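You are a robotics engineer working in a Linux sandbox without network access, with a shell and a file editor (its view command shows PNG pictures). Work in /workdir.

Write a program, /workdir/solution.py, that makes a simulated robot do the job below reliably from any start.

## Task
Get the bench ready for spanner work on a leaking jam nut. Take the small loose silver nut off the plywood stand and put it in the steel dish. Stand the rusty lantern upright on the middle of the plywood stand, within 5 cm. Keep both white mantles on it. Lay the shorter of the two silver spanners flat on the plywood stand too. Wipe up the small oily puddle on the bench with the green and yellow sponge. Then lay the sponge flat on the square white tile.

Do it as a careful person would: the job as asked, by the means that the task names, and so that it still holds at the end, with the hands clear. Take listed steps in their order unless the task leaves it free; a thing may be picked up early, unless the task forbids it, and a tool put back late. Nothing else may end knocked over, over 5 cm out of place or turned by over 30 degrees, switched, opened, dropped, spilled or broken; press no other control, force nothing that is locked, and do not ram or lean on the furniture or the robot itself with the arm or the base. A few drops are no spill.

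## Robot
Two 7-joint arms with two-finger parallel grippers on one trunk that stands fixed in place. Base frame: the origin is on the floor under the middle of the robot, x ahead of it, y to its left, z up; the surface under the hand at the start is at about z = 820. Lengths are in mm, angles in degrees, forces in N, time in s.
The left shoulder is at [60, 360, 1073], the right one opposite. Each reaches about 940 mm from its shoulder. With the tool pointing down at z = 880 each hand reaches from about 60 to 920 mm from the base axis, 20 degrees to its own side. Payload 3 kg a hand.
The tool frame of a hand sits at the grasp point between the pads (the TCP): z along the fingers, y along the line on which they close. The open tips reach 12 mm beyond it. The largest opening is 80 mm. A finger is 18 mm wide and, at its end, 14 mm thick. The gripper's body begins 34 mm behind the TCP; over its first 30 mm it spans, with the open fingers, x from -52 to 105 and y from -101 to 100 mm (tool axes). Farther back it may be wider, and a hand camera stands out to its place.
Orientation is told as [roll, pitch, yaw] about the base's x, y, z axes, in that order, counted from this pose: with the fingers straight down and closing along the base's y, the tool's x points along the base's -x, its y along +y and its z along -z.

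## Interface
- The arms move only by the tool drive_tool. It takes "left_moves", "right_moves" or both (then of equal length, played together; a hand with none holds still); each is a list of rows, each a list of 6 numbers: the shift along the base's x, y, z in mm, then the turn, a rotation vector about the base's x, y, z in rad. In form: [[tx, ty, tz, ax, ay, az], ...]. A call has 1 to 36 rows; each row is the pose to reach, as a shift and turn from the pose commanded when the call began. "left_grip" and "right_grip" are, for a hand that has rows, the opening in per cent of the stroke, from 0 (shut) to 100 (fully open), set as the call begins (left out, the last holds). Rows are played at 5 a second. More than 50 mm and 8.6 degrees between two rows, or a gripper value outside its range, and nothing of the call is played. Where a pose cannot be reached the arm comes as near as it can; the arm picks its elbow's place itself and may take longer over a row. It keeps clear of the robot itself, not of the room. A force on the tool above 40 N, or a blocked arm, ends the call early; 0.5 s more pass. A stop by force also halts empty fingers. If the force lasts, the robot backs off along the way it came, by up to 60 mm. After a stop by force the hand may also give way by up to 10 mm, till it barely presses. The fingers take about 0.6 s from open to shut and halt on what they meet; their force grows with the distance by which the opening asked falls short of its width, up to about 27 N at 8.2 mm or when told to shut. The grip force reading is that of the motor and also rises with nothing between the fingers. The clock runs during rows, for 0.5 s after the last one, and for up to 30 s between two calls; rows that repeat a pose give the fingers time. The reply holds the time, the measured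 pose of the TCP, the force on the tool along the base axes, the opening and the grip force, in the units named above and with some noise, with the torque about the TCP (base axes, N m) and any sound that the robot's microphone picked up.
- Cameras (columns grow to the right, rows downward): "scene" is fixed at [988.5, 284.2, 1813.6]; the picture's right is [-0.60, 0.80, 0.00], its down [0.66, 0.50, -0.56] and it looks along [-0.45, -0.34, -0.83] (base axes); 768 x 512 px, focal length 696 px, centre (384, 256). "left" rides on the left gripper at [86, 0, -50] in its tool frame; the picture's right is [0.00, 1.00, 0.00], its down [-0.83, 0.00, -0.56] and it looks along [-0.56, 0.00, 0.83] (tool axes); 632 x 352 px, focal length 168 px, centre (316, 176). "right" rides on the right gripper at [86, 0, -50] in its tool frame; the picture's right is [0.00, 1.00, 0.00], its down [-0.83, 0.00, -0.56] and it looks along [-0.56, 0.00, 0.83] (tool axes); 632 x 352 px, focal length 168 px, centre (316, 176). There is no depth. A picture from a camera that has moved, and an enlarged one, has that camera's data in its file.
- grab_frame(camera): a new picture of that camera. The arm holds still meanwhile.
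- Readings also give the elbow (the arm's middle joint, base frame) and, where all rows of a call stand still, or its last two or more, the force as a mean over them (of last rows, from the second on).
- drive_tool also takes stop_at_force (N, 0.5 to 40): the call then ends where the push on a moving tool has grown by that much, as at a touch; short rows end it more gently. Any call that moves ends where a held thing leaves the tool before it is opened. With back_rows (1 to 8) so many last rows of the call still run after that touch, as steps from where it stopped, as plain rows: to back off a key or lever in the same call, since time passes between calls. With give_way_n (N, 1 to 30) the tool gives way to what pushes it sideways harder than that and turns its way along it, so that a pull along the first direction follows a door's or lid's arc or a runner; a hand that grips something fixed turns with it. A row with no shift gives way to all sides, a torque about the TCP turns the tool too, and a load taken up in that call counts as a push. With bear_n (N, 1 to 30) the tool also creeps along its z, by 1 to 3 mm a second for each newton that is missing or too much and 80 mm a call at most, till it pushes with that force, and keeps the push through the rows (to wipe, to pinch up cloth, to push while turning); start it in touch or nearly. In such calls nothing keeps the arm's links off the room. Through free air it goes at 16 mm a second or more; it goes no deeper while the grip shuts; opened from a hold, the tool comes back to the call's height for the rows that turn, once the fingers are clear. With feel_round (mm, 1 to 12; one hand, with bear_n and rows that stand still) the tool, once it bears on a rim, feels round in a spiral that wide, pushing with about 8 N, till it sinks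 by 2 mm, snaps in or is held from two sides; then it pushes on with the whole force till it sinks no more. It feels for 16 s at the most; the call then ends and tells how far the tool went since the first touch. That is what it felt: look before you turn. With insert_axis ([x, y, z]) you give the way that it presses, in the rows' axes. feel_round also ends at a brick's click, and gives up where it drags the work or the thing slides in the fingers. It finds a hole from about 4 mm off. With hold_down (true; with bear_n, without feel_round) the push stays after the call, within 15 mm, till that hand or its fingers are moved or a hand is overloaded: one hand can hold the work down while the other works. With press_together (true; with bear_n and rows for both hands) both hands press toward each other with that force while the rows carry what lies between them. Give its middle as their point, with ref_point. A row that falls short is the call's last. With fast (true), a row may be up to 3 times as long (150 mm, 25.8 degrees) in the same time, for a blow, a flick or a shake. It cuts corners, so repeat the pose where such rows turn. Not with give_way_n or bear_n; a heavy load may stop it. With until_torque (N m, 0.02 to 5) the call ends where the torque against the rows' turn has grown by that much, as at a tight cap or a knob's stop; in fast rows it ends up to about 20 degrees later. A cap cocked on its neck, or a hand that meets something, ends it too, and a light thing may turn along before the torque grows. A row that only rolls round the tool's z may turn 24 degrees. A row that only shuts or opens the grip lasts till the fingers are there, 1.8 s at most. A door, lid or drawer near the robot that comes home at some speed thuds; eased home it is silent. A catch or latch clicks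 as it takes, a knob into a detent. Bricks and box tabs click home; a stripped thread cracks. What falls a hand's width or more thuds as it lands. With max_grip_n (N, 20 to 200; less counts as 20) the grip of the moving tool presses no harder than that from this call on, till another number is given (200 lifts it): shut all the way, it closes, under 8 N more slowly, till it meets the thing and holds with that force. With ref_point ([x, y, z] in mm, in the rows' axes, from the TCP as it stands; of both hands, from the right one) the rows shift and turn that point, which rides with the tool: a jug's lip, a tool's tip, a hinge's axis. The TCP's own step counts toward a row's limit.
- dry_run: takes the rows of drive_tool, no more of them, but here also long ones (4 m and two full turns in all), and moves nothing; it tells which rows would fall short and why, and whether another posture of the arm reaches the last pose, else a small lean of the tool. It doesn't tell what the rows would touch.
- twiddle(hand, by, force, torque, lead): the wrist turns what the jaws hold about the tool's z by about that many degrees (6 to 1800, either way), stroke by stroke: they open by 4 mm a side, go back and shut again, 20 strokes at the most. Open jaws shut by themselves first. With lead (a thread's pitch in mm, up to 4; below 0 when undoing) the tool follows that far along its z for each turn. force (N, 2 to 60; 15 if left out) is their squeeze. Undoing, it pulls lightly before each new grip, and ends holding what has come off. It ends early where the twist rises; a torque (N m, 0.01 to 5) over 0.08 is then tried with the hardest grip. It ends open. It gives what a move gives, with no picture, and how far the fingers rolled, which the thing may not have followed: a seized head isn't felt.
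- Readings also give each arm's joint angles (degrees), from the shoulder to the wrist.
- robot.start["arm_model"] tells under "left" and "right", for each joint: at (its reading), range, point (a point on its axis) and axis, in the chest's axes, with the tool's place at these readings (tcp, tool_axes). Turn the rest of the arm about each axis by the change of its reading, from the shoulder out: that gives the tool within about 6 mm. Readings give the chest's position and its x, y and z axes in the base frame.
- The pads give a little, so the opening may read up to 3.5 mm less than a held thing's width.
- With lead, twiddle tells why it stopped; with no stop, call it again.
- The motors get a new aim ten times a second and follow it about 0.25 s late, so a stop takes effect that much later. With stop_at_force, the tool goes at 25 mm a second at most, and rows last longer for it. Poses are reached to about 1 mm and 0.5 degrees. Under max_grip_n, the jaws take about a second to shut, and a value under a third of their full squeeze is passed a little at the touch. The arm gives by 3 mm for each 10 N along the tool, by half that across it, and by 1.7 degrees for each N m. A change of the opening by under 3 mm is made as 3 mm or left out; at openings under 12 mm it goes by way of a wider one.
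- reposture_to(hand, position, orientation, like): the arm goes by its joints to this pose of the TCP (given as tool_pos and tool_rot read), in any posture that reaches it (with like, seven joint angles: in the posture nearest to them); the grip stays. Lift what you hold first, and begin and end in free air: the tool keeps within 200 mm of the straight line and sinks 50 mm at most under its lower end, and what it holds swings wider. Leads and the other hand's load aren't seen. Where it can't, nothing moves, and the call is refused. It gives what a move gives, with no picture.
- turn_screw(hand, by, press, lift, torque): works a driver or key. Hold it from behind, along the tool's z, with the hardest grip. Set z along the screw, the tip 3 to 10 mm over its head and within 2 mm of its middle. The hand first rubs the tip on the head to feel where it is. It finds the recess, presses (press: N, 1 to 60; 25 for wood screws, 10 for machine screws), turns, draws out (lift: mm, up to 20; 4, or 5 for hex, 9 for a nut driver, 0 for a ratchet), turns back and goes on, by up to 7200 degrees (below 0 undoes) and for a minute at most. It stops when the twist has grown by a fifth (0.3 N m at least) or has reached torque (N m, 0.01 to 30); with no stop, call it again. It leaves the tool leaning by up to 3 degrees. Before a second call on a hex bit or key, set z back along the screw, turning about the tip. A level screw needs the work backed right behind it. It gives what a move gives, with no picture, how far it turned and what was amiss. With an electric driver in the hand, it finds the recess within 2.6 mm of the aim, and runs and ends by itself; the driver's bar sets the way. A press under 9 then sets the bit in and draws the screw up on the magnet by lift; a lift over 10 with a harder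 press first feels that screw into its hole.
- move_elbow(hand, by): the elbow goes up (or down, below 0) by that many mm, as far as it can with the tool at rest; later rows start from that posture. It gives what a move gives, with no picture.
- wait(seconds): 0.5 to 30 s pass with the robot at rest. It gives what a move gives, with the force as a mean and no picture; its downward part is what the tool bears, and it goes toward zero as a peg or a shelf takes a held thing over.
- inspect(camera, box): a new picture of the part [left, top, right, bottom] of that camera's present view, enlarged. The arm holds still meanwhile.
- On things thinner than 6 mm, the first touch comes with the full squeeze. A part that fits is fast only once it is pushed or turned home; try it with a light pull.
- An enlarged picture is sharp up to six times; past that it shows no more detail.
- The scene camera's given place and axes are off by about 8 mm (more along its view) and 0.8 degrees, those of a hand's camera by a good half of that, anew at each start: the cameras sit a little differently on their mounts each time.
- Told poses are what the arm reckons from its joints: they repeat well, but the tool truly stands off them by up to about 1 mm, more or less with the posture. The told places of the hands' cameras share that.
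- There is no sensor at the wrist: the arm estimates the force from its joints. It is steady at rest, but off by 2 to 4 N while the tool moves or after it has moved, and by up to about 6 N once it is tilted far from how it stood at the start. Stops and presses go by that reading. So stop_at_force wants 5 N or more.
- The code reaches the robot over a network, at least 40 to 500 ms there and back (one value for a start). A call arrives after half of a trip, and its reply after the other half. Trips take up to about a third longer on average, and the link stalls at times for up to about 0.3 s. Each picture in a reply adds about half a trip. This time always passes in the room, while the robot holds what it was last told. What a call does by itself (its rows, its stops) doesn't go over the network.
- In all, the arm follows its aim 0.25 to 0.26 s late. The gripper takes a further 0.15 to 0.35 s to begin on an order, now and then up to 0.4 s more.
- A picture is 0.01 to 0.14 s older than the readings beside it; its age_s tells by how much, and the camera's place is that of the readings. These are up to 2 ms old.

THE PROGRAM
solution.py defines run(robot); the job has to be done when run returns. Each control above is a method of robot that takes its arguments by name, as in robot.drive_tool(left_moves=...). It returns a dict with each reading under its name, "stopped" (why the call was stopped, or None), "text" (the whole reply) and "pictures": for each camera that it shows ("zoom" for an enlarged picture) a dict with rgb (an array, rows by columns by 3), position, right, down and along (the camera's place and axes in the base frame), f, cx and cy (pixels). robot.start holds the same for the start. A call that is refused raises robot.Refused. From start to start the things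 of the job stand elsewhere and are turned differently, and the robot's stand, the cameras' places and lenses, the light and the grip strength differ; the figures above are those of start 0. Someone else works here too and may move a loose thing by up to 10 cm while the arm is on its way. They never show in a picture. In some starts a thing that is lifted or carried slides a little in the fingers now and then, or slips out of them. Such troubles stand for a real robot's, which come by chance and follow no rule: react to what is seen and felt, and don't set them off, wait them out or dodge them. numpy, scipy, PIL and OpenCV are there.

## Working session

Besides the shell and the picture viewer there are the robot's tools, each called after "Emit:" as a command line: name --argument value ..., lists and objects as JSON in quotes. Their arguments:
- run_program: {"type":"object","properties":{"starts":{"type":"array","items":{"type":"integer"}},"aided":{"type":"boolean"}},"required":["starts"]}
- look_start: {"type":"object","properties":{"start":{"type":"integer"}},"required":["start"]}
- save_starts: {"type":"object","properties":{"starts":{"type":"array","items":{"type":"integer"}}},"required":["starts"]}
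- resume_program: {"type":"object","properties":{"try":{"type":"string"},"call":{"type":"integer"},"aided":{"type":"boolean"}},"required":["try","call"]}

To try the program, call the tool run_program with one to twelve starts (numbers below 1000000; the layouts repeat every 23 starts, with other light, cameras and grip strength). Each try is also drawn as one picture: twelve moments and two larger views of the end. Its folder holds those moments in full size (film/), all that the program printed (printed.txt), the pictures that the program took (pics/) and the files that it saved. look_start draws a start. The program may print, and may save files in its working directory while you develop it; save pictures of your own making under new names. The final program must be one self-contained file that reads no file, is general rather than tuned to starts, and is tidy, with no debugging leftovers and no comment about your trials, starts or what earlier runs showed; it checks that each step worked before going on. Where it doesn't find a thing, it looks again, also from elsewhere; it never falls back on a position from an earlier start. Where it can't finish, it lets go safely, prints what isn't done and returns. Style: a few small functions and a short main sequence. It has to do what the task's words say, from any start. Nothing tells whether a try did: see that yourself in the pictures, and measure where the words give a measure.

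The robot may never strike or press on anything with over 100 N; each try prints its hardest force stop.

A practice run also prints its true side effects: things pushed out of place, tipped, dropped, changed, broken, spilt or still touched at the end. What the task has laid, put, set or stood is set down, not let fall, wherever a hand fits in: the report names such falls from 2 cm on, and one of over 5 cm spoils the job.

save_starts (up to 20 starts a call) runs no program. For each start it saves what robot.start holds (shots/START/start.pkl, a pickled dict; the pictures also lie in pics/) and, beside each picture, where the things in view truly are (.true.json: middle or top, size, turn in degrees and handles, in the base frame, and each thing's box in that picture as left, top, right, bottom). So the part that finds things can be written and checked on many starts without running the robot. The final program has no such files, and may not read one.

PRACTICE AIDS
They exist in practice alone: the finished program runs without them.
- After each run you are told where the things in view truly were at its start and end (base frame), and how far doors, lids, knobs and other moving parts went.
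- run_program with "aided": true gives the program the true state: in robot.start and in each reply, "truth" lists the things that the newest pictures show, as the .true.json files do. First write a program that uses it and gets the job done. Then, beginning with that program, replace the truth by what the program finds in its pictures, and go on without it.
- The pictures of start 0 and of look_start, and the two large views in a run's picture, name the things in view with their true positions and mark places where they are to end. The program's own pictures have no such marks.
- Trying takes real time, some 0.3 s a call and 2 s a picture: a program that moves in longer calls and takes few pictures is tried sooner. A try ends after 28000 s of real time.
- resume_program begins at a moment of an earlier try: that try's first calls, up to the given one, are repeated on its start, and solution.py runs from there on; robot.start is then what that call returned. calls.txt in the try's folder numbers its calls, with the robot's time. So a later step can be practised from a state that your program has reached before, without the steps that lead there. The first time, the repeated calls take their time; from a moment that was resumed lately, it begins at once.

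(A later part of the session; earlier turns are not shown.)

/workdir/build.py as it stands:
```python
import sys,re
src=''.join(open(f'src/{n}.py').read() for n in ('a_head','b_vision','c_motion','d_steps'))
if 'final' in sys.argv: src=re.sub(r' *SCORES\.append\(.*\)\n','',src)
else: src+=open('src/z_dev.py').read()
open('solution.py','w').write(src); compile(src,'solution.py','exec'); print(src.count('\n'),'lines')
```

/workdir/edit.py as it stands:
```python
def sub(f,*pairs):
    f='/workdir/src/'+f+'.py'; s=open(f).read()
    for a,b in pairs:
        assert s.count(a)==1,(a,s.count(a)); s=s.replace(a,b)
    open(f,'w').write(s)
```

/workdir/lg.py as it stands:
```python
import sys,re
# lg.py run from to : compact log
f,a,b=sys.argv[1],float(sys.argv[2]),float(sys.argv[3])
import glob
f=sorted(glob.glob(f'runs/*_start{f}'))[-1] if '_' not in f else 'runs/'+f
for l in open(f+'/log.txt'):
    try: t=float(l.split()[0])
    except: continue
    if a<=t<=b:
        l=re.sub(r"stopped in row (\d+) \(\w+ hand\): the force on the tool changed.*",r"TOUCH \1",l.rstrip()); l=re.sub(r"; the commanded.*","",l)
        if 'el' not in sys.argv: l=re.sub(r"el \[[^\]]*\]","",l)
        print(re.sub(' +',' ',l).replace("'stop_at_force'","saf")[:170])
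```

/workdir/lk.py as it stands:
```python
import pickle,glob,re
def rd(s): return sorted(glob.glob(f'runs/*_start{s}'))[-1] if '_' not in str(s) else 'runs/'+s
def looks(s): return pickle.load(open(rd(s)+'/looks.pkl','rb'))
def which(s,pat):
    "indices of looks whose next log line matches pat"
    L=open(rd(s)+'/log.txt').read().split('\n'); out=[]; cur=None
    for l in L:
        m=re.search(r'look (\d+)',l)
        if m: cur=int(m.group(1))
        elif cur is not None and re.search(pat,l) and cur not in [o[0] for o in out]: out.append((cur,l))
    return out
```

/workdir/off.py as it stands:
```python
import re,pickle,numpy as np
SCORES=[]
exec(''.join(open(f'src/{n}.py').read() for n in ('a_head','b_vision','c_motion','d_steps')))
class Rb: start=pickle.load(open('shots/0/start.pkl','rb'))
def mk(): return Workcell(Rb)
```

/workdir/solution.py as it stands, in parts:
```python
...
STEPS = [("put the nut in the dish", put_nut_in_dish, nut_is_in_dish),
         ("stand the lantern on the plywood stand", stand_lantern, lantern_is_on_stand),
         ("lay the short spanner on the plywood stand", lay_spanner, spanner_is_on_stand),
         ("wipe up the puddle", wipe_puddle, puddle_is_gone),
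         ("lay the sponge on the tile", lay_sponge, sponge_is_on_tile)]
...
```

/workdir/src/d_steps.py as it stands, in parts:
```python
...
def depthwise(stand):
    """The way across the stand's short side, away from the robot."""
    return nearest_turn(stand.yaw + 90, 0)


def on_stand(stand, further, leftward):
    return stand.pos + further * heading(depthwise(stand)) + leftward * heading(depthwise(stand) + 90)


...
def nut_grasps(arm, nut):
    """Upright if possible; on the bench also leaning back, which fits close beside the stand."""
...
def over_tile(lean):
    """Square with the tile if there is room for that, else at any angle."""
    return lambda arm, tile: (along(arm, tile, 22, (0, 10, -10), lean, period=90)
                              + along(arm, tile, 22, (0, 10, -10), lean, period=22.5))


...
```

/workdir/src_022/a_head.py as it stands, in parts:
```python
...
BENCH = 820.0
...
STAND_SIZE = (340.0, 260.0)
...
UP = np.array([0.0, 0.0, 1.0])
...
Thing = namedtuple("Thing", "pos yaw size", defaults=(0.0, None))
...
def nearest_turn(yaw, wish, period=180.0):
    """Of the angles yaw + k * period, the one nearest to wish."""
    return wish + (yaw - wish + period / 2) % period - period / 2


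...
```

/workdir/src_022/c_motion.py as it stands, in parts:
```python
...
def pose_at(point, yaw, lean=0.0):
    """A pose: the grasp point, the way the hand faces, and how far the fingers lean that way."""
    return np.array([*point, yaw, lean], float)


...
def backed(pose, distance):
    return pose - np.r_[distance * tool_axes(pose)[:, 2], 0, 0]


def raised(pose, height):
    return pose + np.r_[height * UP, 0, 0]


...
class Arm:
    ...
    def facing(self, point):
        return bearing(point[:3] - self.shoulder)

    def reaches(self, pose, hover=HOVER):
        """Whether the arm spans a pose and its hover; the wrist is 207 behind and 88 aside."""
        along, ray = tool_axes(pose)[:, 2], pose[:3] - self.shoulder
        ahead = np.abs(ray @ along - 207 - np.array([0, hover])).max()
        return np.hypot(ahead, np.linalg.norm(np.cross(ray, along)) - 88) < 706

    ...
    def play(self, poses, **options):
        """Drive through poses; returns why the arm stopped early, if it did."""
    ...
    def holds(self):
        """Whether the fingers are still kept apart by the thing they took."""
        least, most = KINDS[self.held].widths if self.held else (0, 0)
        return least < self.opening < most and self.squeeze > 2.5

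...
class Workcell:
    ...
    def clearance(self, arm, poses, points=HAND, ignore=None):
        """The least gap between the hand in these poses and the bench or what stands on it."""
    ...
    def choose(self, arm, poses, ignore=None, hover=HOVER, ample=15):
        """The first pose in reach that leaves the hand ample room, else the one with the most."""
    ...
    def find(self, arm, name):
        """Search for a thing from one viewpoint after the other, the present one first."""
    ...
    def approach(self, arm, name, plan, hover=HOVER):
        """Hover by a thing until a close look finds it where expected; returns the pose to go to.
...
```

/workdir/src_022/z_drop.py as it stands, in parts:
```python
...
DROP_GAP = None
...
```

```bash
cd /workdir && python - <<'E'
from edit import sub
sub('c_motion',("hold=40, widths=(36, 64))","hold=40, widths=(24, 64))"),
("""        way = goal - self.pose
        count = max(np.linalg.norm(way[:3]) / step, np.linalg.norm(way[3:]) / 7) * np.pi / 2
        shares = (1 - np.cos(np.linspace(0, np.pi, int(count) + 2)[1:])) / 2
        stopped = self.play(self.pose + shares[:, None] * way, **options)
        if stopped or""","""        for _ in range(4):
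            way = goal - self.pose
            count = max(np.linalg.norm(way[:3]) / step, np.linalg.norm(way[3:]) / 7) * np.pi / 2
            shares = (1 - np.cos(np.linspace(0, np.pi, int(count) + 2)[1:])) / 2
            stopped = self.play(self.pose + shares[:, None] * way, **options)
            # A soft thing may be reported lost while the fingers still have it.
            if not (stopped and "left the tool" in stopped and self.holds()):
                break
        if stopped or"""))
E
python build.py
```

```text
979 lines
```

Emit:
run_program --starts '[301,302,310,521]' --aided true

```text
start 301: the program ran to its end; ended at 115 s after 61 calls; force stops 0; side effects: hood nut was dropped, not set down; sponge was laid on the spill, not wiped over it; hood nut was let fall 9 cm into its place; picture: runs/029_start301/film.png
truly, at the start (base frame, mm): hood nut middle [747.0, 121.0, 890.0], turned -119.0 degrees; steel parts dish middle [443.0, -231.0, 841.0], turned 72.0 degrees; pressure lantern middle [440.0, 300.0, 987.0], turned -90.0 degrees; plywood work stand top [700.0, 81.0, 885.0], turned -84.0 degrees; five-sixteenths spanner middle [479.0, -15.0, 822.0], turned 88.0 degrees; sponge middle [324.0, -36.0, 836.0]; glue drip tile middle [801.0, -250.0, 823.0], turned 163.0 degrees; right mantle holder middle [451.0, 279.0, 1047.0], turned to 0.0 degrees (shut 0.0, open 8.0); left mantle holder middle [451.0, 322.0, 1047.0], turned to 0.0 degrees (shut 0.0, open 8.0); lantern mantle middle [451.0, 281.0, 1023.0], turned -90.0 degrees; lantern mantle middle [451.0, 324.0, 1024.0], turned -90.0 degrees; looped generator tube middle [430.0, 296.0, 1004.0], turned -90.0 degrees; lantern bail middle [470.0, 258.0, 938.0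], turned to -0.0 degrees (shut 0.0, open 160.0); fuel valve wheel middle [454.0, 224.0, 924.0], turned to 0.0 degrees (shut 0.0, open 180.0); long gas lighter middle [636.0, -333.0, 829.0], turned -90.0 degrees; lighter trigger middle [624.0, -309.0, 829.0], slid to -0.0 (shut 0.0, open 9.0)
truly, at the end (base frame, mm): hood nut middle [571.0, -88.0, 825.0], turned -49.0 degrees; steel parts dish middle [443.0, -231.0, 841.0], turned 72.0 degrees; pressure lantern middle [440.0, 300.0, 987.0], turned -90.0 degrees; plywood work stand top [700.0, 81.0, 885.0], turned -84.0 degrees; five-sixteenths spanner middle [479.0, -15.0, 822.0], turned 88.0 degrees; sponge middle [324.0, -36.0, 836.0]; glue drip tile middle [801.0, -250.0, 823.0], turned 163.0 degrees; left mantle holder middle [451.0, 322.0, 1047.0], turned to 0.0 degrees (shut 0.0, open 8.0); right mantle holder middle [451.0, 279.0, 1047.0], turned to 0.0 degrees (shut 0.0, open 8.0); lantern mantle middle [451.0, 324.0, 1024.0], turned -90.0 degrees; lantern mantle middle [451.0, 281.0, 1023.0], turned -90.0 degrees; looped generator tube middle [430.0, 296.0, 1004.0], turned -90.0 degrees; filler cap middle [363.0, 297.0, 903.0], turned -90.0 degrees; lantern bail middle [470.0, 258.0, 938.0], turned to -0.0 degrees (shut 0.0, open 160.0); fuel valve wheel middle [454.0, 224.0, 924.0], turned to 0.0 degrees (shut 0.0, open 180.0)
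truly, parts that move: right mantle holder turns from 0 (shut) to 8 (open) degrees: 0 at the start, 0 to 0 on the way, 0 at the end; left mantle holder turns from 0 (shut) to 8 (open) degrees: 0 at the start, 0 to 0 on the way, 0 at the end; lantern bail turns from 0 (shut) to 160 (open) degrees: -0 at the start, -0 to -0 on the way, -0 at the end; fuel valve wheel turns from 0 (shut) to 180 (open) degrees: 0 at the start, 0 to 0 on the way, 0 at the end; lighter trigger slides from 0 (shut) to 9 (open) mm: -0 at the start, -0 to -0 on the way, -0 at the end; cable tie tail turns from 0 (shut) to -80 (open) degrees: -0 at the start, -0 to -0 on the way, -0 at the end; glue gun trigger turns from 0 (shut) to 16 (open) degrees: -0 at the start, -0 to -0 on the way, -0 at the end; stove case handle turns from 0 (shut) to 90 (open) degrees: -0 at the start, -0 to -0 on the way, -0 at the end
Setback: stopped in row 21 (right hand): the held thing left the tool; the commanded pose is now the measured one
Setback: no pose in reach leaves the hand room
Setback: no pose in reach leaves the hand room
Setback: no pose in reach leaves the hand room
Setback: no pose in reach leaves the hand room
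Setback: no pose in reach leaves the hand room
Setback: no pose in reach leaves the hand room
Setback: no pose in reach leaves the hand room
Not done: put the nut in the dish; stand the lantern on the plywood stand; lay the short spanner on the plywood stand; wipe up the puddle; lay the sponge on the tile

start 302: the program ran to its end; ended at 257 s after 113 calls; force stops 0; side effects: none; picture: runs/029_start302/film.png
truly, at the start (base frame, mm): hood nut middle [710.0, 41.0, 890.0], turned 155.0 degrees; steel parts dish middle [471.0, -313.0, 841.0], turned -162.0 degrees; pressure lantern middle [490.0, 250.0, 987.0], turned -90.0 degrees; plywood work stand top [750.0, 31.0, 885.0], turned -84.0 degrees; five-sixteenths spanner middle [464.0, -144.0, 822.0], turned -55.0 degrees; sponge middle [363.0, -28.0, 836.0]; glue drip tile middle [785.0, -284.0, 823.0], turned 86.0 degrees; lantern mantle middle [501.0, 231.0, 1023.0], turned -90.0 degrees; lantern mantle middle [501.0, 274.0, 1024.0], turned -90.0 degrees; looped generator tube middle [480.0, 246.0, 1004.0], turned -90.0 degrees; lantern bail middle [520.0, 208.0, 938.0], turned to -0.0 degrees (shut 0.0, open 160.0); fuel valve wheel middle [504.0, 174.0, 924.0], turned to 0.0 degrees (shut 0.0, open 180.0); brass hand pump middle [630.0, -280.0, 830.0], turned 90.0 degrees; pump plunger middle [630.0, -350.0, 830.0], slid to 0.0 (shut 0.0, open 90.0); long gas lighter middle [686.0, -383.0, 829.0], turned -90.0 degrees; lighter trigger middle [674.0, -359.0, 829.0], slid to -0.0 (shut 0.0, open 9.0)
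truly, at the end (base frame, mm): hood nut middle [471.0, -313.0, 839.0], turned 117.0 degrees; steel parts dish middle [471.0, -313.0, 841.0], turned -162.0 degrees; pressure lantern middle [747.0, 51.0, 1052.0], turned -90.0 degrees; plywood work stand top [750.0, 31.0, 885.0], turned -84.0 degrees; five-sixteenths spanner middle [712.0, -85.0, 887.0], turned 35.0 degrees; sponge middle [785.0, -283.0, 842.0]; glue drip tile middle [785.0, -284.0, 823.0], turned 86.0 degrees
truly, parts that move: lantern bail turns from 0 (shut) to 160 (open) degrees: -0 at the start, -0 to -0 on the way, -0 at the end; fuel valve wheel turns from 0 (shut) to 180 (open) degrees: 0 at the start, 0 to 0 on the way, 0 at the end; pump plunger slides from 0 (shut) to 90 (open) mm: 0 at the start, 0 to 0 on the way, 0 at the end; lighter trigger slides from 0 (shut) to 9 (open) mm: -0 at the start, -0 to -0 on the way, -0 at the end; right mantle holder turns from 0 (shut) to 8 (open) degrees: 0 at the start, 0 to 0 on the way, 0 at the end; generator jam nut turns from 0 (shut) to 1440 (open) degrees: 0 at the start, 0 to 0 on the way, 0 at the end; cable tie tail turns from 0 (shut) to -80 (open) degrees: -0 at the start, -0 to -0 on the way, -0 at the end; glue gun trigger turns from 0 (shut) to 16 (open) degrees: -0 at the start, -0 to -0 on the way, -0 at the end
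Setback: the fingers missed the spanner
The job is done.

start 310: the program ran to its end; ended at 327 s after 144 calls; force stops 0; side effects: none; picture: runs/029_start310/film.png
truly, at the start (base frame, mm): hood nut middle [866.0, 94.0, 890.0], turned 28.0 degrees; steel parts dish middle [498.0, -274.0, 841.0], turned -73.0 degrees; pressure lantern middle [540.0, 300.0, 987.0], turned -90.0 degrees; plywood work stand top [800.0, 81.0, 885.0], turned -84.0 degrees; five-sixteenths spanner middle [482.0, -40.0, 822.0], turned -171.0 degrees; sponge middle [434.0, 126.0, 836.0]; glue drip tile middle [838.0, -356.0, 823.0], turned 139.0 degrees; lantern mantle middle [551.0, 281.0, 1023.0], turned -90.0 degrees; lantern mantle middle [551.0, 324.0, 1024.0], turned -90.0 degrees; looped generator tube middle [530.0, 296.0, 1004.0], turned -90.0 degrees; generator jam nut middle [542.0, 293.0, 958.0], turned to 0.0 degrees (shut 0.0, open 1440.0); lantern bail middle [570.0, 258.0, 938.0], turned to -0.0 degrees (shut 0.0, open 160.0); fuel valve wheel middle [554.0, 224.0, 924.0], turned to 0.0 degrees (shut 0.0, open 180.0); brass hand pump middle [680.0, -230.0, 830.0], turned 90.0 degrees; pump plunger middle [680.0, -300.0, 830.0], slid to 0.0 (shut 0.0, open 90.0); filler cap middle [463.0, 297.0, 903.0], turned -90.0 degrees
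truly, at the end (base frame, mm): hood nut middle [500.0, -275.0, 839.0], turned 2.0 degrees; steel parts dish middle [498.0, -274.0, 841.0], turned -73.0 degrees; pressure lantern middle [799.0, 100.0, 1052.0], turned -90.0 degrees; plywood work stand top [800.0, 81.0, 885.0], turned -84.0 degrees; five-sixteenths spanner middle [759.0, -41.0, 887.0], turned -144.0 degrees; sponge middle [839.0, -357.0, 842.0]; glue drip tile middle [838.0, -356.0, 823.0], turned 139.0 degrees
truly, parts that move: generator jam nut turns from 0 (shut) to 1440 (open) degrees: 0 at the start, 0 to 0 on the way, 0 at the end; lantern bail turns from 0 (shut) to 160 (open) degrees: -0 at the start, -0 to -0 on the way, -0 at the end; fuel valve wheel turns from 0 (shut) to 180 (open) degrees: 0 at the start, 0 to 0 on the way, 0 at the end; pump plunger slides from 0 (shut) to 90 (open) mm: 0 at the start, 0 to 0 on the way, 0 at the end; lighter trigger slides from 0 (shut) to 9 (open) mm: -0 at the start, -0 to -0 on the way, -0 at the end; right mantle holder turns from 0 (shut) to 8 (open) degrees: 0 at the start, 0 to 0 on the way, 0 at the end; cable tie tail turns from 0 (shut) to -80 (open) degrees: -0 at the start, -0 to -0 on the way, -0 at the end; glue gun trigger turns from 0 (shut) to 16 (open) degrees: -0 at the start, -0 to -0 on the way, -0 at the end
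Setback: the fingers missed the nut
The job is done.

start 521: the program ran to its end; ended at 260 s after 99 calls; force stops 0; side effects: none; picture: runs/029_start521/film.png
truly, at the start (base frame, mm): hood nut middle [750.0, -50.0, 890.0], turned 24.0 degrees; steel parts dish middle [465.0, -274.0, 841.0], turned 136.0 degrees; pressure lantern middle [490.0, 250.0, 987.0], turned -90.0 degrees; plywood work stand top [750.0, 31.0, 885.0], turned -84.0 degrees; five-sixteenths spanner middle [478.0, -47.0, 822.0], turned 39.0 degrees; sponge middle [397.0, 74.0, 836.0]; glue drip tile middle [779.0, -258.0, 823.0], turned 84.0 degrees; lantern mantle middle [501.0, 231.0, 1023.0], turned -90.0 degrees; lantern mantle middle [501.0, 274.0, 1024.0], turned -90.0 degrees; looped generator tube middle [480.0, 246.0, 1004.0], turned -90.0 degrees; lantern bail middle [520.0, 208.0, 938.0], turned to -0.0 degrees (shut 0.0, open 160.0); fuel valve wheel middle [504.0, 174.0, 924.0], turned to 0.0 degrees (shut 0.0, open 180.0); filler cap middle [413.0, 247.0, 903.0], turned -90.0 degrees; brass hand pump middle [630.0, -280.0, 830.0], turned 90.0 degrees
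truly, at the end (base frame, mm): hood nut middle [470.0, -276.0, 839.0], turned 1.0 degrees; steel parts dish middle [465.0, -274.0, 841.0], turned 136.0 degrees; pressure lantern middle [752.0, 52.0, 1052.0], turned -89.0 degrees; plywood work stand top [750.0, 31.0, 885.0], turned -84.0 degrees; five-sixteenths spanner middle [715.0, -91.0, 887.0], turned 36.0 degrees; sponge middle [781.0, -258.0, 842.0]; glue drip tile middle [779.0, -258.0, 823.0], turned 84.0 degrees
truly, parts that move: lantern bail turns from 0 (shut) to 160 (open) degrees: -0 at the start, -0 to -0 on the way, -0 at the end; fuel valve wheel turns from 0 (shut) to 180 (open) degrees: 0 at the start, 0 to 0 on the way, 0 at the end; right mantle holder turns from 0 (shut) to 8 (open) degrees: 0 at the start, 0 to 0 on the way, 0 at the end; generator jam nut turns from 0 (shut) to 1440 (open) degrees: 0 at the start, 0 to 0 on the way, 0 at the end; cable tie tail turns from 0 (shut) to -80 (open) degrees: -0 at the start, -0 to -0 on the way, -0 at the end; glue gun trigger turns from 0 (shut) to 16 (open) degrees: -0 at the start, -0 to -0 on the way, -0 at the end; stove case handle turns from 0 (shut) to 90 (open) degrees: -0 at the start, -0 to -0 on the way, -0 at the end; pump plunger slides from 0 (shut) to 90 (open) mm: 0 at the start, 0 to 0 on the way, 0 at the end
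The job is done.
```

```bash
cd /workdir && python lg.py 029_start301 20 200 | cut -c1-150 | head -70
```

```text
 20.9 r n1 [706.6 90.5 1028.8 34.9 20.2] op 80.0 gf 0.1 F [-0.1 0.0 -0.3] 
 22.6 r n1 {'right_grip': 50.00000000000008} [706.4 91.0 1029.1 34.9 20.2] op 40.0 gf 0.1 F [0.5 0.1 -0.3] 
 25.0 r n7 [745.5 119.8 937.9 35.0 20.1] op 40.0 gf 0.0 F [0.6 -1.5 -0.8] 
 29.9 r n22 {saf: 6} [745.9 119.0 899.5 34.9 20.0] op 40.0 gf 0.0 F [0.4 0.1 2.9] TOUCH 20
 31.0 r n1 [745.8 118.5 900.2 35.0 19.7] op 40.0 gf 0.2 F [1.6 0.1 0.7] 
 32.6 r n1 {'right_grip': 0.0} [745.9 118.9 900.4 34.9 19.8] op 16.7 gf 32.8 F [1.1 0.0 1.1] 
 34.3 r n4 [745.9 118.6 930.8 34.9 19.8] op 16.7 gf 33.1 F [0.5 -0.6 -1.8] 
 39.1 r n24 [547.5 -115.8 930.0 18.9 1.4] op 0.0 gf 25.5 F [0.5 0.1 0.2] stopped in row 21 (right hand): the held thing left the tool
 39.1 SETBACK stopped in row 21 (right hand): the held thing left the tool
 40.8 r n1 {'right_grip': 50.0} [547.6 -115.6 929.9 19.0 1.3] op 40.0 gf 0.0 F [0.9 -0.5 1.0] 
 43.1 r n7 [545.0 -116.4 1039.5 19.0 1.3] op 40.0 gf 0.0 F [0.1 0.5 -1.7] 
 43.1 choose 3 [446.0 -236.0 848.0 17.8 0.0] room 38
 45.5 r n6 [446.6 -236.5 988.0 17.9 0.2] op 40.0 gf 0.0 F [0.5 0.2 0.5] 
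 45.5 look 5 right [446.0 -236.0 850.0] 110
 45.5 see_dish [444.8 -231.4 820.0] yaw 0.0 [] [0.73] 0.2s
 45.5 choose 3 [444.8 -231.4 848.0 18.5 0.0] room 38
 47.5 r n1 [444.6 -230.8 988.0 18.4 0.1] op 40.0 gf 0.1 F [-0.6 -0.8 0.6] 
 47.5 look 6 right [444.8 -231.4 848.0] 70
 47.5 nut_is_in_dish False [0.73] 12.2s
 51.5 r n12 [399.8 -150.0 1330.0 -0.1 0.0] op 40.0 gf 0.0 F [0.8 -0.6 -1.2] 
 51.5 look 7 right [698.3 75.7 890.0] 210
 51.5 see_nut [577.0 -89.6 820.0] yaw 0.0 [] [0.52] 0.1s
 51.5 choose 3 [444.8 -231.4 848.0 18.5 0.0] room 38
 51.5 SETBACK no pose in reach leaves the hand room
 51.5 choose 3 [444.8 -231.4 848.0 18.5 0.0] room 38
 55.8 r n12 [444.7 -231.7 988.6 18.5 -0.4] op 40.0 gf 0.1 F [-0.1 0.6 0.3] 
 55.8 look 8 right [444.8 -231.4 850.0] 110
 55.8 see_dish [444.4 -231.6 820.0] yaw 0.0 [] [0.74] 0.2s
 55.8 choose 3 [444.4 -231.6 848.0 18.5 0.0] room 38
 55.8 look 9 right [444.4 -231.6 848.0] 70
 55.8 nut_is_in_dish False [0.74] 12.9s
 60.6 r n12 [399.6 -150.3 1329.4 0.3 0.2] op 40.0 gf 0.1 F [0.6 -0.4 -0.7] 
 60.6 look 10 right [698.3 75.7 890.0] 210
 60.6 see_nut [576.6 -90.2 820.0] yaw 0.0 [] [0.5] 0.1s
 60.6 choose 3 [444.4 -231.6 848.0 18.5 0.0] room 38
 60.6 SETBACK no pose in reach leaves the hand room
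 60.6 choose 3 [444.4 -231.6 848.0 18.5 0.0] room 38
 64.7 r n12 [444.9 -231.4 988.0 18.2 -0.2] op 40.0 gf 0.1 F [-0.2 0.7 0.8] 
 64.7 look 11 right [444.4 -231.6 850.0] 110
 64.7 see_dish [444.7 -231.3 820.0] yaw 0.0 [] [0.7] 0.2s
 64.7 choose 3 [444.7 -231.3 848.0 18.5 0.0] room 38
 64.7 look 12 right [444.7 -231.3 848.0] 70
 64.7 nut_is_in_dish False [0.7] 13.5s
 69.5 r n12 [399.1 -149.6 1330.5 -0.0 0.4] op 40.0 gf 0.0 F [0.0 0.2 -1.1] 
 69.5 look 13 right [698.3 75.7 890.0] 210
 69.5 see_nut [576.4 -90.0 820.0] yaw 0.0 [] [0.53] 0.1s
 69.5 choose 3 [444.7 -231.3 848.0 18.5 0.0] room 38
 69.5 SETBACK no pose in reach leaves the hand room
 69.5 choose 3 [444.7 -231.3 848.0 18.5 0.0] room 38
 73.7 r n12 [445.2 -231.5 987.6 18.4 -0.3] op 40.0 gf 0.0 F [1.6 0.2 0.9] 
 73.7 look 14 right [444.7 -231.3 850.0] 110
 73.7 see_dish [444.7 -231.6 820.0] yaw 0.0 [] [0.73] 0.2s
 73.7 choose 3 [444.7 -231.6 848.0 18.5 0.0] room 38
 73.7 look 15 right [444.7 -231.6 848.0] 70
 73.7 nut_is_in_dish False [0.73] 11.7s
 78.5 r n12 [400.5 -150.1 1329.6 -0.1 -0.0] op 40.0 gf 0.0 F [0.7 -1.6 -0.8] 
 78.5 look 16 right [698.3 75.7 890.0] 210
 78.5 see_nut [576.7 -90.3 820.0] yaw 0.0 [] [0.52] 0.1s
 78.5 choose 3 [444.7 -231.6 848.0 18.5 0.0] room 38
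 78.5 SETBACK no pose in reach leaves the hand room
 78.5 choose 3 [444.7 -231.6 848.0 18.5 0.0] room 38
 82.8 r n12 [444.7 -232.0 988.7 18.8 0.2] op 40.0 gf 0.1 F [0.8 0.8 0.7] 
 82.8 look 17 right [444.7 -231.6 850.0] 110
 82.8 see_dish [444.7 -231.3 820.0] yaw 0.0 [] [0.74] 0.2s
 82.8 choose 3 [444.7 -231.3 848.0 18.5 0.0] room 38
 82.8 look 18 right [444.7 -231.3 848.0] 70
 82.8 nut_is_in_dish False [0.74] 11.8s
 87.8 r n12 [399.3 -149.8 1329.6 -0.2 0.0] op 40.0 gf 0.1 F [-0.5 0.7 0.4] 
 87.8 look 19 right [698.3 75.7 890.0] 210
 87.8 see_nut [577.0 -90.0 820.0] yaw 0.0 [] [0.52] 0.1s
```

View /workdir/runs/029_start301/film.png

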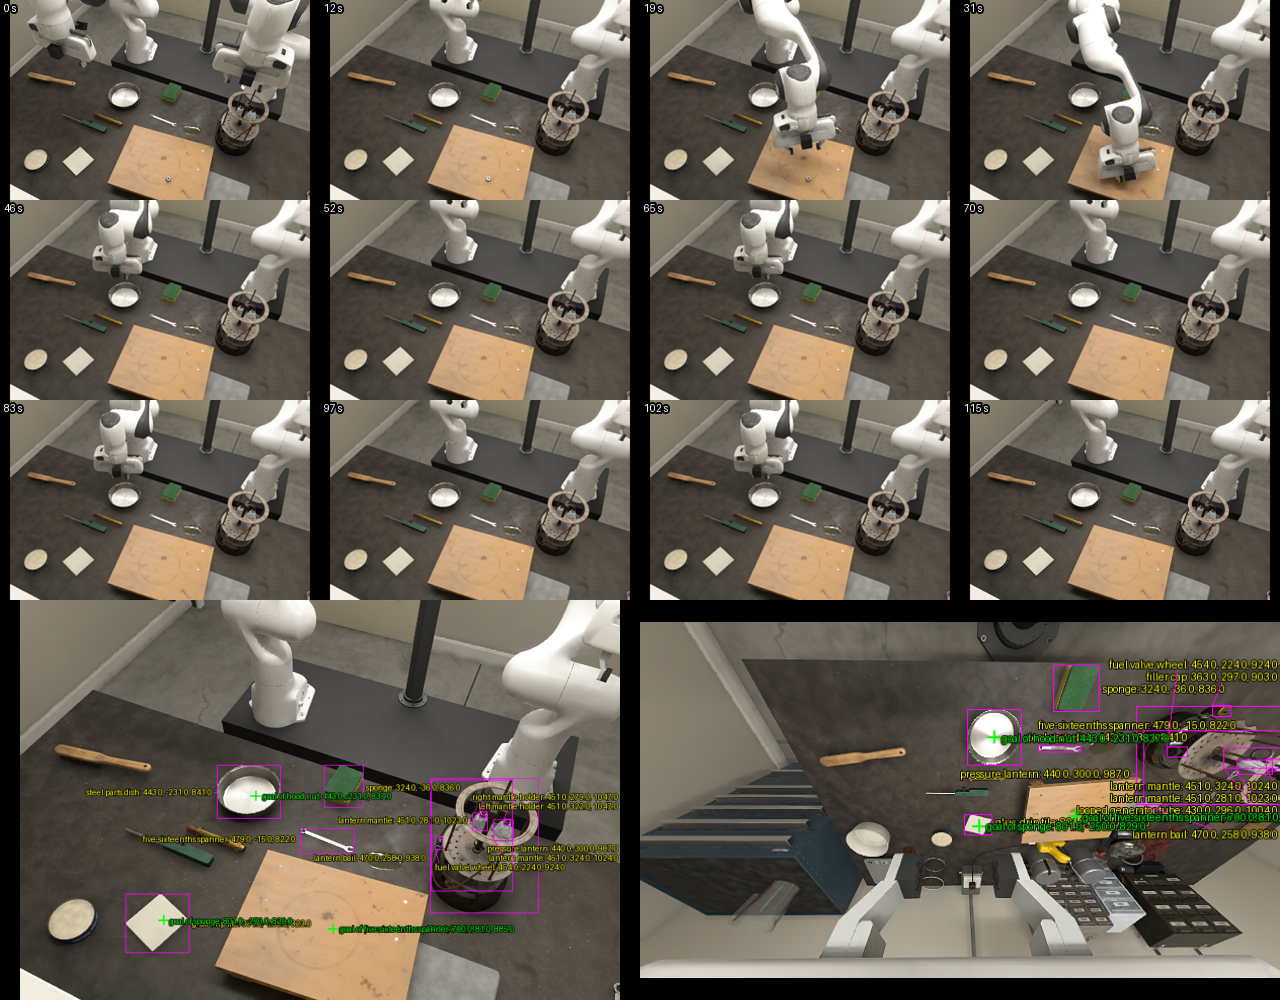

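```bash
cd /workdir && cat src/z_drop.py; sed -n 1,30p runs/029_start301/calls.txt; ls runs/029_start301/pics | head
```

```text
# ---- practice only: let a carried thing fall on the way
import random as _r
_r.seed(int(_t.time() * 1000))
_move = Arm.move
_wi = Workcell.__init__
_C = []
def _wi2(self, robot): _wi(self, robot); _C.append(self)
Workcell.__init__ = _wi2
DROP_GAP = None
def _move2(self, goal, step=45.0, **o):
    way = np.linalg.norm((goal - self.pose)[:2])
    if DROPS.get(self.held, 0) > 0 and way > 100 and self.side == "right" and not o:
        n = max(4, int(way / step * np.pi / 2) + 1)
        shares = (1 - np.cos(np.linspace(0, np.pi, n + 1)[1:])) / 2
        poses = self.pose + shares[:, None] * (goal - self.pose)
        k = int(np.searchsorted(shares, _r.uniform(*DROP_AT)))
        if DROP_GAP:
            gaps = outside(_C[0].known["stand"], poses[:, :3]); want = _r.uniform(*DROP_GAP)
            if gaps.max() < want: return _move(self, goal, step, **o)
            k = int(np.abs(gaps - want).argmin())
        DROPS[self.held] -= 1
        self.play(poses[:k + 1])
        self.play(poses[[k, k]], right_grip=min(100, (self.opening + 25) / 0.8))
        _log("DROPPED at", _f(self.pose))
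        raise Setback("dropped on purpose")
    return _move(self, goal, step, **o)
Arm.move = _move2
1 2.3 s drive_tool
2 3.7 s drive_tool
3 6.3 s drive_tool
4 9.0 s drive_tool
5 9.4 s inspect
6 12.0 s drive_tool
7 12.4 s inspect
8 13.2 s inspect
9 14.1 s inspect
10 18.8 s drive_tool
11 19.2 s inspect
12 20.9 s drive_tool
13 22.6 s drive_tool
14 25.0 s drive_tool
15 29.9 s drive_tool
16 31.0 s drive_tool
17 32.6 s drive_tool
18 34.3 s drive_tool
19 39.1 s drive_tool
20 40.8 s drive_tool
21 43.1 s drive_tool
22 45.5 s drive_tool
23 46.0 s inspect
24 47.5 s drive_tool
25 47.9 s inspect
26 51.5 s drive_tool
27 52.0 s inspect
28 55.8 s drive_tool
29 56.2 s inspect
30 57.0 s inspect
000_left.json
000_left.png
000_right.json
000_right.png
000_scene.json
000_scene.png
006_zoom.json
006_zoom.png
009_zoom.json
009_zoom.png
```

```bash
cd /workdir && python - <<'E'
from lk import *
import numpy as np
from PIL import Image
P=looks('029_start301')
Image.fromarray(P[7][0]['rgb']).save('v.png'); print(P[7][0]['rgb'].shape)
E
```

```text
(352, 632, 3)
```

View /workdir/v.png

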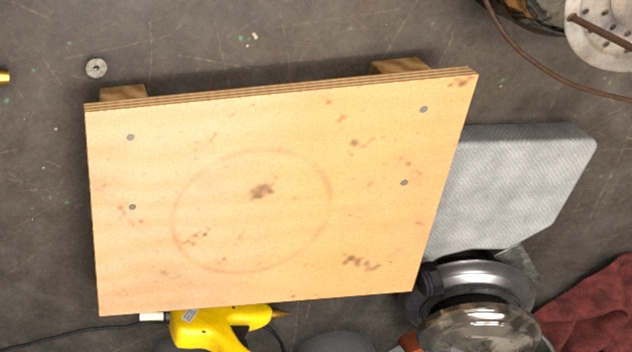

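```bash
cd /workdir && python - <<'E'
from edit import sub
sub('d_steps',('''def nut_grasps(arm, nut):
    """Upright if possible; on the bench also leaning back, which fits close beside the stand."""
    ways = list(product((0, 10, 20), (0, -20, 20, -40, 40, -70, 70)))
    if nut.pos[2] == BENCH:
        ways += product((-28,), (-90, -105, -120, 135, 150, 165, 180))
    return [backed(pose_at(nut.pos + 6 * UP, arm.facing(nut.pos) + turn, lean), 7)
            for lean, turn in ways]
''','''def nut_grasps(cell):
    """Upright if possible; on the bench also leaning back, which fits close beside the stand."""
    def plan(arm, nut):
        turns = np.array([0, -20, 20, -40, 40, -70, 70])
        ways = list(product((0, 10, 20), arm.facing(nut.pos) + turns))
        if nut.pos[2] == BENCH:
            ways += product((-36,), depthwise(cell.known["stand"]) + np.array([180, -90, 90, 135]))
        return [backed(pose_at(nut.pos + 6 * UP, yaw, lean), 9 if lean < 0 else 7)
                for lean, yaw in ways]
    return plan
'''),
('pose = cell.approach(arm, "nut", nut_grasps)','pose = cell.approach(arm, "nut", nut_grasps(cell))'),
('nut_grasps(arm, cell.find(arm, "nut"))','nut_grasps(cell)(arm, cell.find(arm, "nut"))'),
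('cell.approach(arm, "nut", nut_grasps))','cell.approach(arm, "nut", nut_grasps(cell)))'))
E
python - <<'E'
from off import *
c=mk(); arm=c.right
for sx,sy in ((700,81),(800,-19),(750,31)):
  c.known={'stand':Thing(np.array([sx,sy,885.]),96,STAND_SIZE),'dish':Thing(np.array([sx-257,sy-312,820.])),'lantern':Thing(np.array([sx-260,sy+219,820.]))}
  st=c.known['stand']
  for name,f in (('near',lambda g,t:on_stand(st,-130-g,t*1.5)),('right',lambda g,t:on_stand(st,t,-170-g))):
    for t in (-110,-60,0,60):
        row=[]
        for g in (-4,0,4,8,15,30,50,80):
            p=f(g,t)*[1,1,0]+[0,0,820]
            try:
                q=c.choose(arm,nut_grasps(c)(arm,Thing(p)),'nut'); row.append('%4.0f/%3.0f/%2.0f'%(q[3],q[4],c.clearance(arm,np.linspace(q,raised(q,60),3))))
            except Setback: row.append('     -     ')
        print(sx,name,t,*row)
E
```

```text
700 near -110      -           -       186/-36/ 4  186/-36/ 8  186/-36/10  186/-36/ 5   28/  0/ 2  141/-36/ 9
700 near -60      -           -       186/-36/ 4  186/-36/ 8  186/-36/10  186/-36/10   15/ 20/10   17/  0/22
700 near 0      -           -       186/-36/ 4  186/-36/ 8  186/-36/10  186/-36/10    2/ 20/10   24/  0/19
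700 near 60      -           -           -           -           -           -           -           -     
700 right -110      -           -       -84/-36/ 4  -84/-36/ 8  -84/-36/10  -84/-36/ 9   91/ 10/ 6   58/  0/17
700 right -60      -           -       -84/-36/ 4  -84/-36/ 8  -84/-36/10  -84/-36/10   90/ 20/10   87/  0/23
700 right 0      -           -       -84/-36/ 4  -84/-36/ 8  -84/-36/10  -84/-36/10   89/ 20/10   86/  0/23
700 right 60      -           -       -84/-36/ 4  -84/-36/ 8  -84/-36/10  -84/-36/10   88/ 20/10   85/  0/22
800 near -110      -           -       186/-36/ 4  186/-36/ 8  186/-36/10  186/-36/ 5      -       141/-36/ 9
800 near -60      -           -       186/-36/ 4  186/-36/ 8  186/-36/10  186/-36/10    2/ 20/10   23/  0/20
800 near 0      -           -       186/-36/ 4  186/-36/ 8  186/-36/10  186/-36/10   10/ 20/10   11/  0/23
800 near 60      -           -           -           -           -           -           -           -     
800 right -110      -           -       -84/-36/ 4  -84/-36/ 8  -84/-36/10  -84/-36/ 9   80/ 20/ 7   47/  0/ 7
800 right -60      -           -       -84/-36/ 4  -84/-36/ 8  -84/-36/10  -84/-36/10  -84/-36/10   77/  0/18
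800 right 0      -           -       -84/-36/ 4  -84/-36/ 8  -84/-36/10  -84/-36/10  -84/-36/10   77/  0/18
800 right 60      -           -           -           -           -           -           -           -     
750 near -110      -           -       186/-36/ 4  186/-36/ 8  186/-36/10  186/-36/ 5      -       141/-36/ 9
750 near -60      -           -       186/-36/ 4  186/-36/ 8  186/-36/10  186/-36/10    9/ 20/10   10/  0/23
750 near 0      -           -       186/-36/ 4  186/-36/ 8  186/-36/10  186/-36/10   16/ 20/10   17/  0/22
750 near 60      -           -           -           -           -           -           -           -     
750 right -110      -           -       -84/-36/ 4  -84/-36/ 8  -84/-36/10  -84/-36/ 9   85/ 20/ 7   52/  0/12
750 right -60      -           -       -84/-36/ 4  -84/-36/ 8  -84/-36/10  -84/-36/10  -84/-36/10   82/  0/21
750 right 0      -           -       -84/-36/ 4  -84/-36/ 8  -84/-36/10  -84/-36/10  -84/-36/10   81/  0/21
750 right 60      -           -       -84/-36/ 4  -84/-36/ 8  -84/-36/10      -        83/ 20/ 8   81/ 10/23
```

```bash
cd /workdir && python - <<'E'
from edit import sub
sub('d_steps',('''            ways += product((-36,), depthwise(cell.known["stand"]) + np.array([180, -90, 90, 135]))
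''','''            ways += product((0, 20, -24, -36), depthwise(cell.known["stand"]) + np.r_[-105:190:15])
'''),
('''    facing = arm.facing(thing.pos)
    yaws = nearest_turn(thing.yaw, facing, period) + period * np.arange(-3, 4)
    yaws = sorted((yaw for yaw in yaws if -125 < yaw - facing < 190), key=lambda y: abs(y - facing))
''','''    facing = arm.facing(thing.pos)
    yaws = nearest_turn(thing.yaw, facing, period) + period * np.arange(-3, 4)
    yaws = sorted(yaws, key=lambda yaw: abs(yaw - facing))
'''),
('arm.reaches(over_tile(lean)(arm, tile)[0], 220)','arm.reaches(over_tile(lean)(arm, tile)[0], 220)'))
sub('c_motion',('''        return np.hypot(ahead, np.linalg.norm(np.cross(ray, along)) - 88) < 706
''','''        span = np.hypot(ahead, np.linalg.norm(np.cross(ray, along)) - 88)
        return span < 706 and -125 < pose[3] - self.facing(pose) < 190
'''))
E
cat > t21.py <<'E'
from off import *
c=mk(); arm=c.right
for sx,sy in ((700,81),(800,-19),(750,31)):
  c.known={'stand':Thing(np.array([sx,sy,885.]),96,STAND_SIZE),'dish':Thing(np.array([sx-257,sy-312,820.])),'lantern':Thing(np.array([sx-260,sy+219,820.]))}
  st=c.known['stand']
  for name,f in (('near',lambda g,t:on_stand(st,-130-g,t*1.5)),('right',lambda g,t:on_stand(st,t,-170-g))):
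    for t in (-110,-60,0,40):
        row=[]
        for g in (0,4,8,15,30,50,80,110):
            p=f(g,t)*[1,1,0]+[0,0,820]
            try:
                q=c.choose(arm,nut_grasps(c)(arm,Thing(p)),'nut'); row.append('%4.0f/%3.0f/%2.0f'%(q[3],q[4],c.clearance(arm,np.linspace(q,raised(q,60),3))))
            except Setback: row.append('     -     ')
        print(sx,'%5s %4d'%(name,t),*row)
E
time python t21.py
```

```text
700  near -110      -       186/-36/ 4  186/-36/ 8  186/-36/10  186/-24/ 9   28/  0/ 2  141/-36/ 9    6/-24/16
700  near  -60      -       186/-36/ 4  186/-36/ 8  186/-36/10  186/-24/11  171/-24/11   17/  0/22   38/  0/23
700  near    0      -       186/-36/ 4  186/-36/ 8  186/-36/10  186/-24/11  171/-24/11   24/  0/19   46/  0/21
700  near   40      -           -           -           -           -        21/ 20/ 4  -22/  0/ 5   50/  0/17
700 right -110      -       -99/-36/ 4  -99/-36/ 8  -99/-36/10  -99/-24/11  -69/-24/11   58/  0/17   55/  0/19
700 right  -60      -       -84/-36/ 4  -84/-36/ 8  -84/-36/10  -84/-24/11  -99/-24/11   87/  0/23   54/  0/20
700 right    0      -       -84/-36/ 4  -84/-36/ 8  -84/-36/10  -84/-24/11  -99/-24/11   86/  0/23   54/  0/19
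700 right   40      -       -84/-36/ 4  -84/-36/ 8  -84/-36/10  -84/-24/11  -99/-24/11   86/  0/23   53/  0/19
800  near -110      -       -99/-36/ 4  -99/-36/ 8  186/-36/10  186/-24/ 9      -       141/-36/ 9    6/-24/16
800  near  -60      -       186/-36/ 4  186/-36/ 8  186/-36/10  186/-24/11  171/-24/11   23/  0/20   24/  0/23
800  near    0      -       186/-36/ 4  186/-36/ 8  186/-36/10  186/-24/11  171/-24/11   11/  0/23   32/  0/23
800  near   40      -           -           -           -           -        15/ 20/ 4   36/ 20/ 3   57/ 10/17
800 right -110      -       -99/-36/ 4  -99/-36/ 8  -99/-36/10  -99/-24/11  -69/-24/11   66/  0/17  -39/  0/17
800 right  -60      -       -84/-36/ 4  -84/-36/ 8  -84/-36/10  -84/-24/11  -99/-24/11   77/  0/18   75/  0/23
800 right    0      -       -84/-36/ 4  -84/-36/ 8  -84/-36/10  -84/-24/11  -99/-24/11   77/  0/18   75/  0/23
800 right   40      -           -           -           -       -99/-36/ 4  -99/-24/11   77/ 20/10   45/ 10/17
750  near -110      -       -99/-36/ 4  -99/-36/ 8  186/-36/10  186/-24/ 9      -       141/-36/ 9    6/-24/16
750  near  -60      -       186/-36/ 4  186/-36/ 8  186/-36/10  186/-24/11  171/-24/11   10/  0/23   31/  0/23
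750  near    0      -       186/-36/ 4  186/-36/ 8  186/-36/10  186/-24/11  171/-24/11   17/  0/22   39/  0/23
750  near   40      -           -           -           -           -        21/ 20/ 4   42/ 20/ 8   51/  0/17
750 right -110      -       -99/-36/ 4  -99/-36/ 8  -99/-36/10  -99/-24/11  -69/-24/11   66/  0/17   49/  0/19
750 right  -60      -       -84/-36/ 4  -84/-36/ 8  -84/-36/10  -84/-24/11  -99/-24/11   82/  0/21   49/  0/15
750 right    0      -       -84/-36/ 4  -84/-36/ 8  -84/-36/10  -84/-24/11  -99/-24/11   81/  0/21   49/  0/15
750 right   40      -       -84/-36/ 4  -84/-36/ 8  -84/-36/10  -84/-24/11  -99/-24/11   81/  0/21   49/  0/15
real	0m12.767s
user	0m12.694s
sys	0m0.292s
```

```bash
cd /workdir && python - <<'E'
from edit import sub
sub('d_steps',('''            ways += product((0, 20, -24, -36), depthwise(cell.known["stand"]) + np.r_[-105:190:15])
''','''            square = depthwise(cell.known["stand"]) + np.arange(-105, 190, 15)
            ways += product((0, 10, 20, -24, -36), square)
'''))
E
python t21.py | grep -- "near -110"
python build.py && cat src/z_drop.py >> solution.py && cat >> solution.py <<'E'
DROPS = {"nut": 3}; DROP_AT = (0.3, 0.8); DROP_GAP = (0, 25)
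STEPS[:] = STEPS[:1]
E
```

```text
700  near -110      -       186/-36/ 4  186/-36/ 8  186/-36/10  186/-24/ 9   28/  0/ 2  141/-36/ 9    6/-24/16
800  near -110      -       -99/-36/ 4  -99/-36/ 8  186/-36/10  186/-24/ 9      -       141/-36/ 9    6/-24/16
750  near -110      -       -99/-36/ 4  -99/-36/ 8  186/-36/10  186/-24/ 9      -       141/-36/ 9    6/-24/16
984 lines
```

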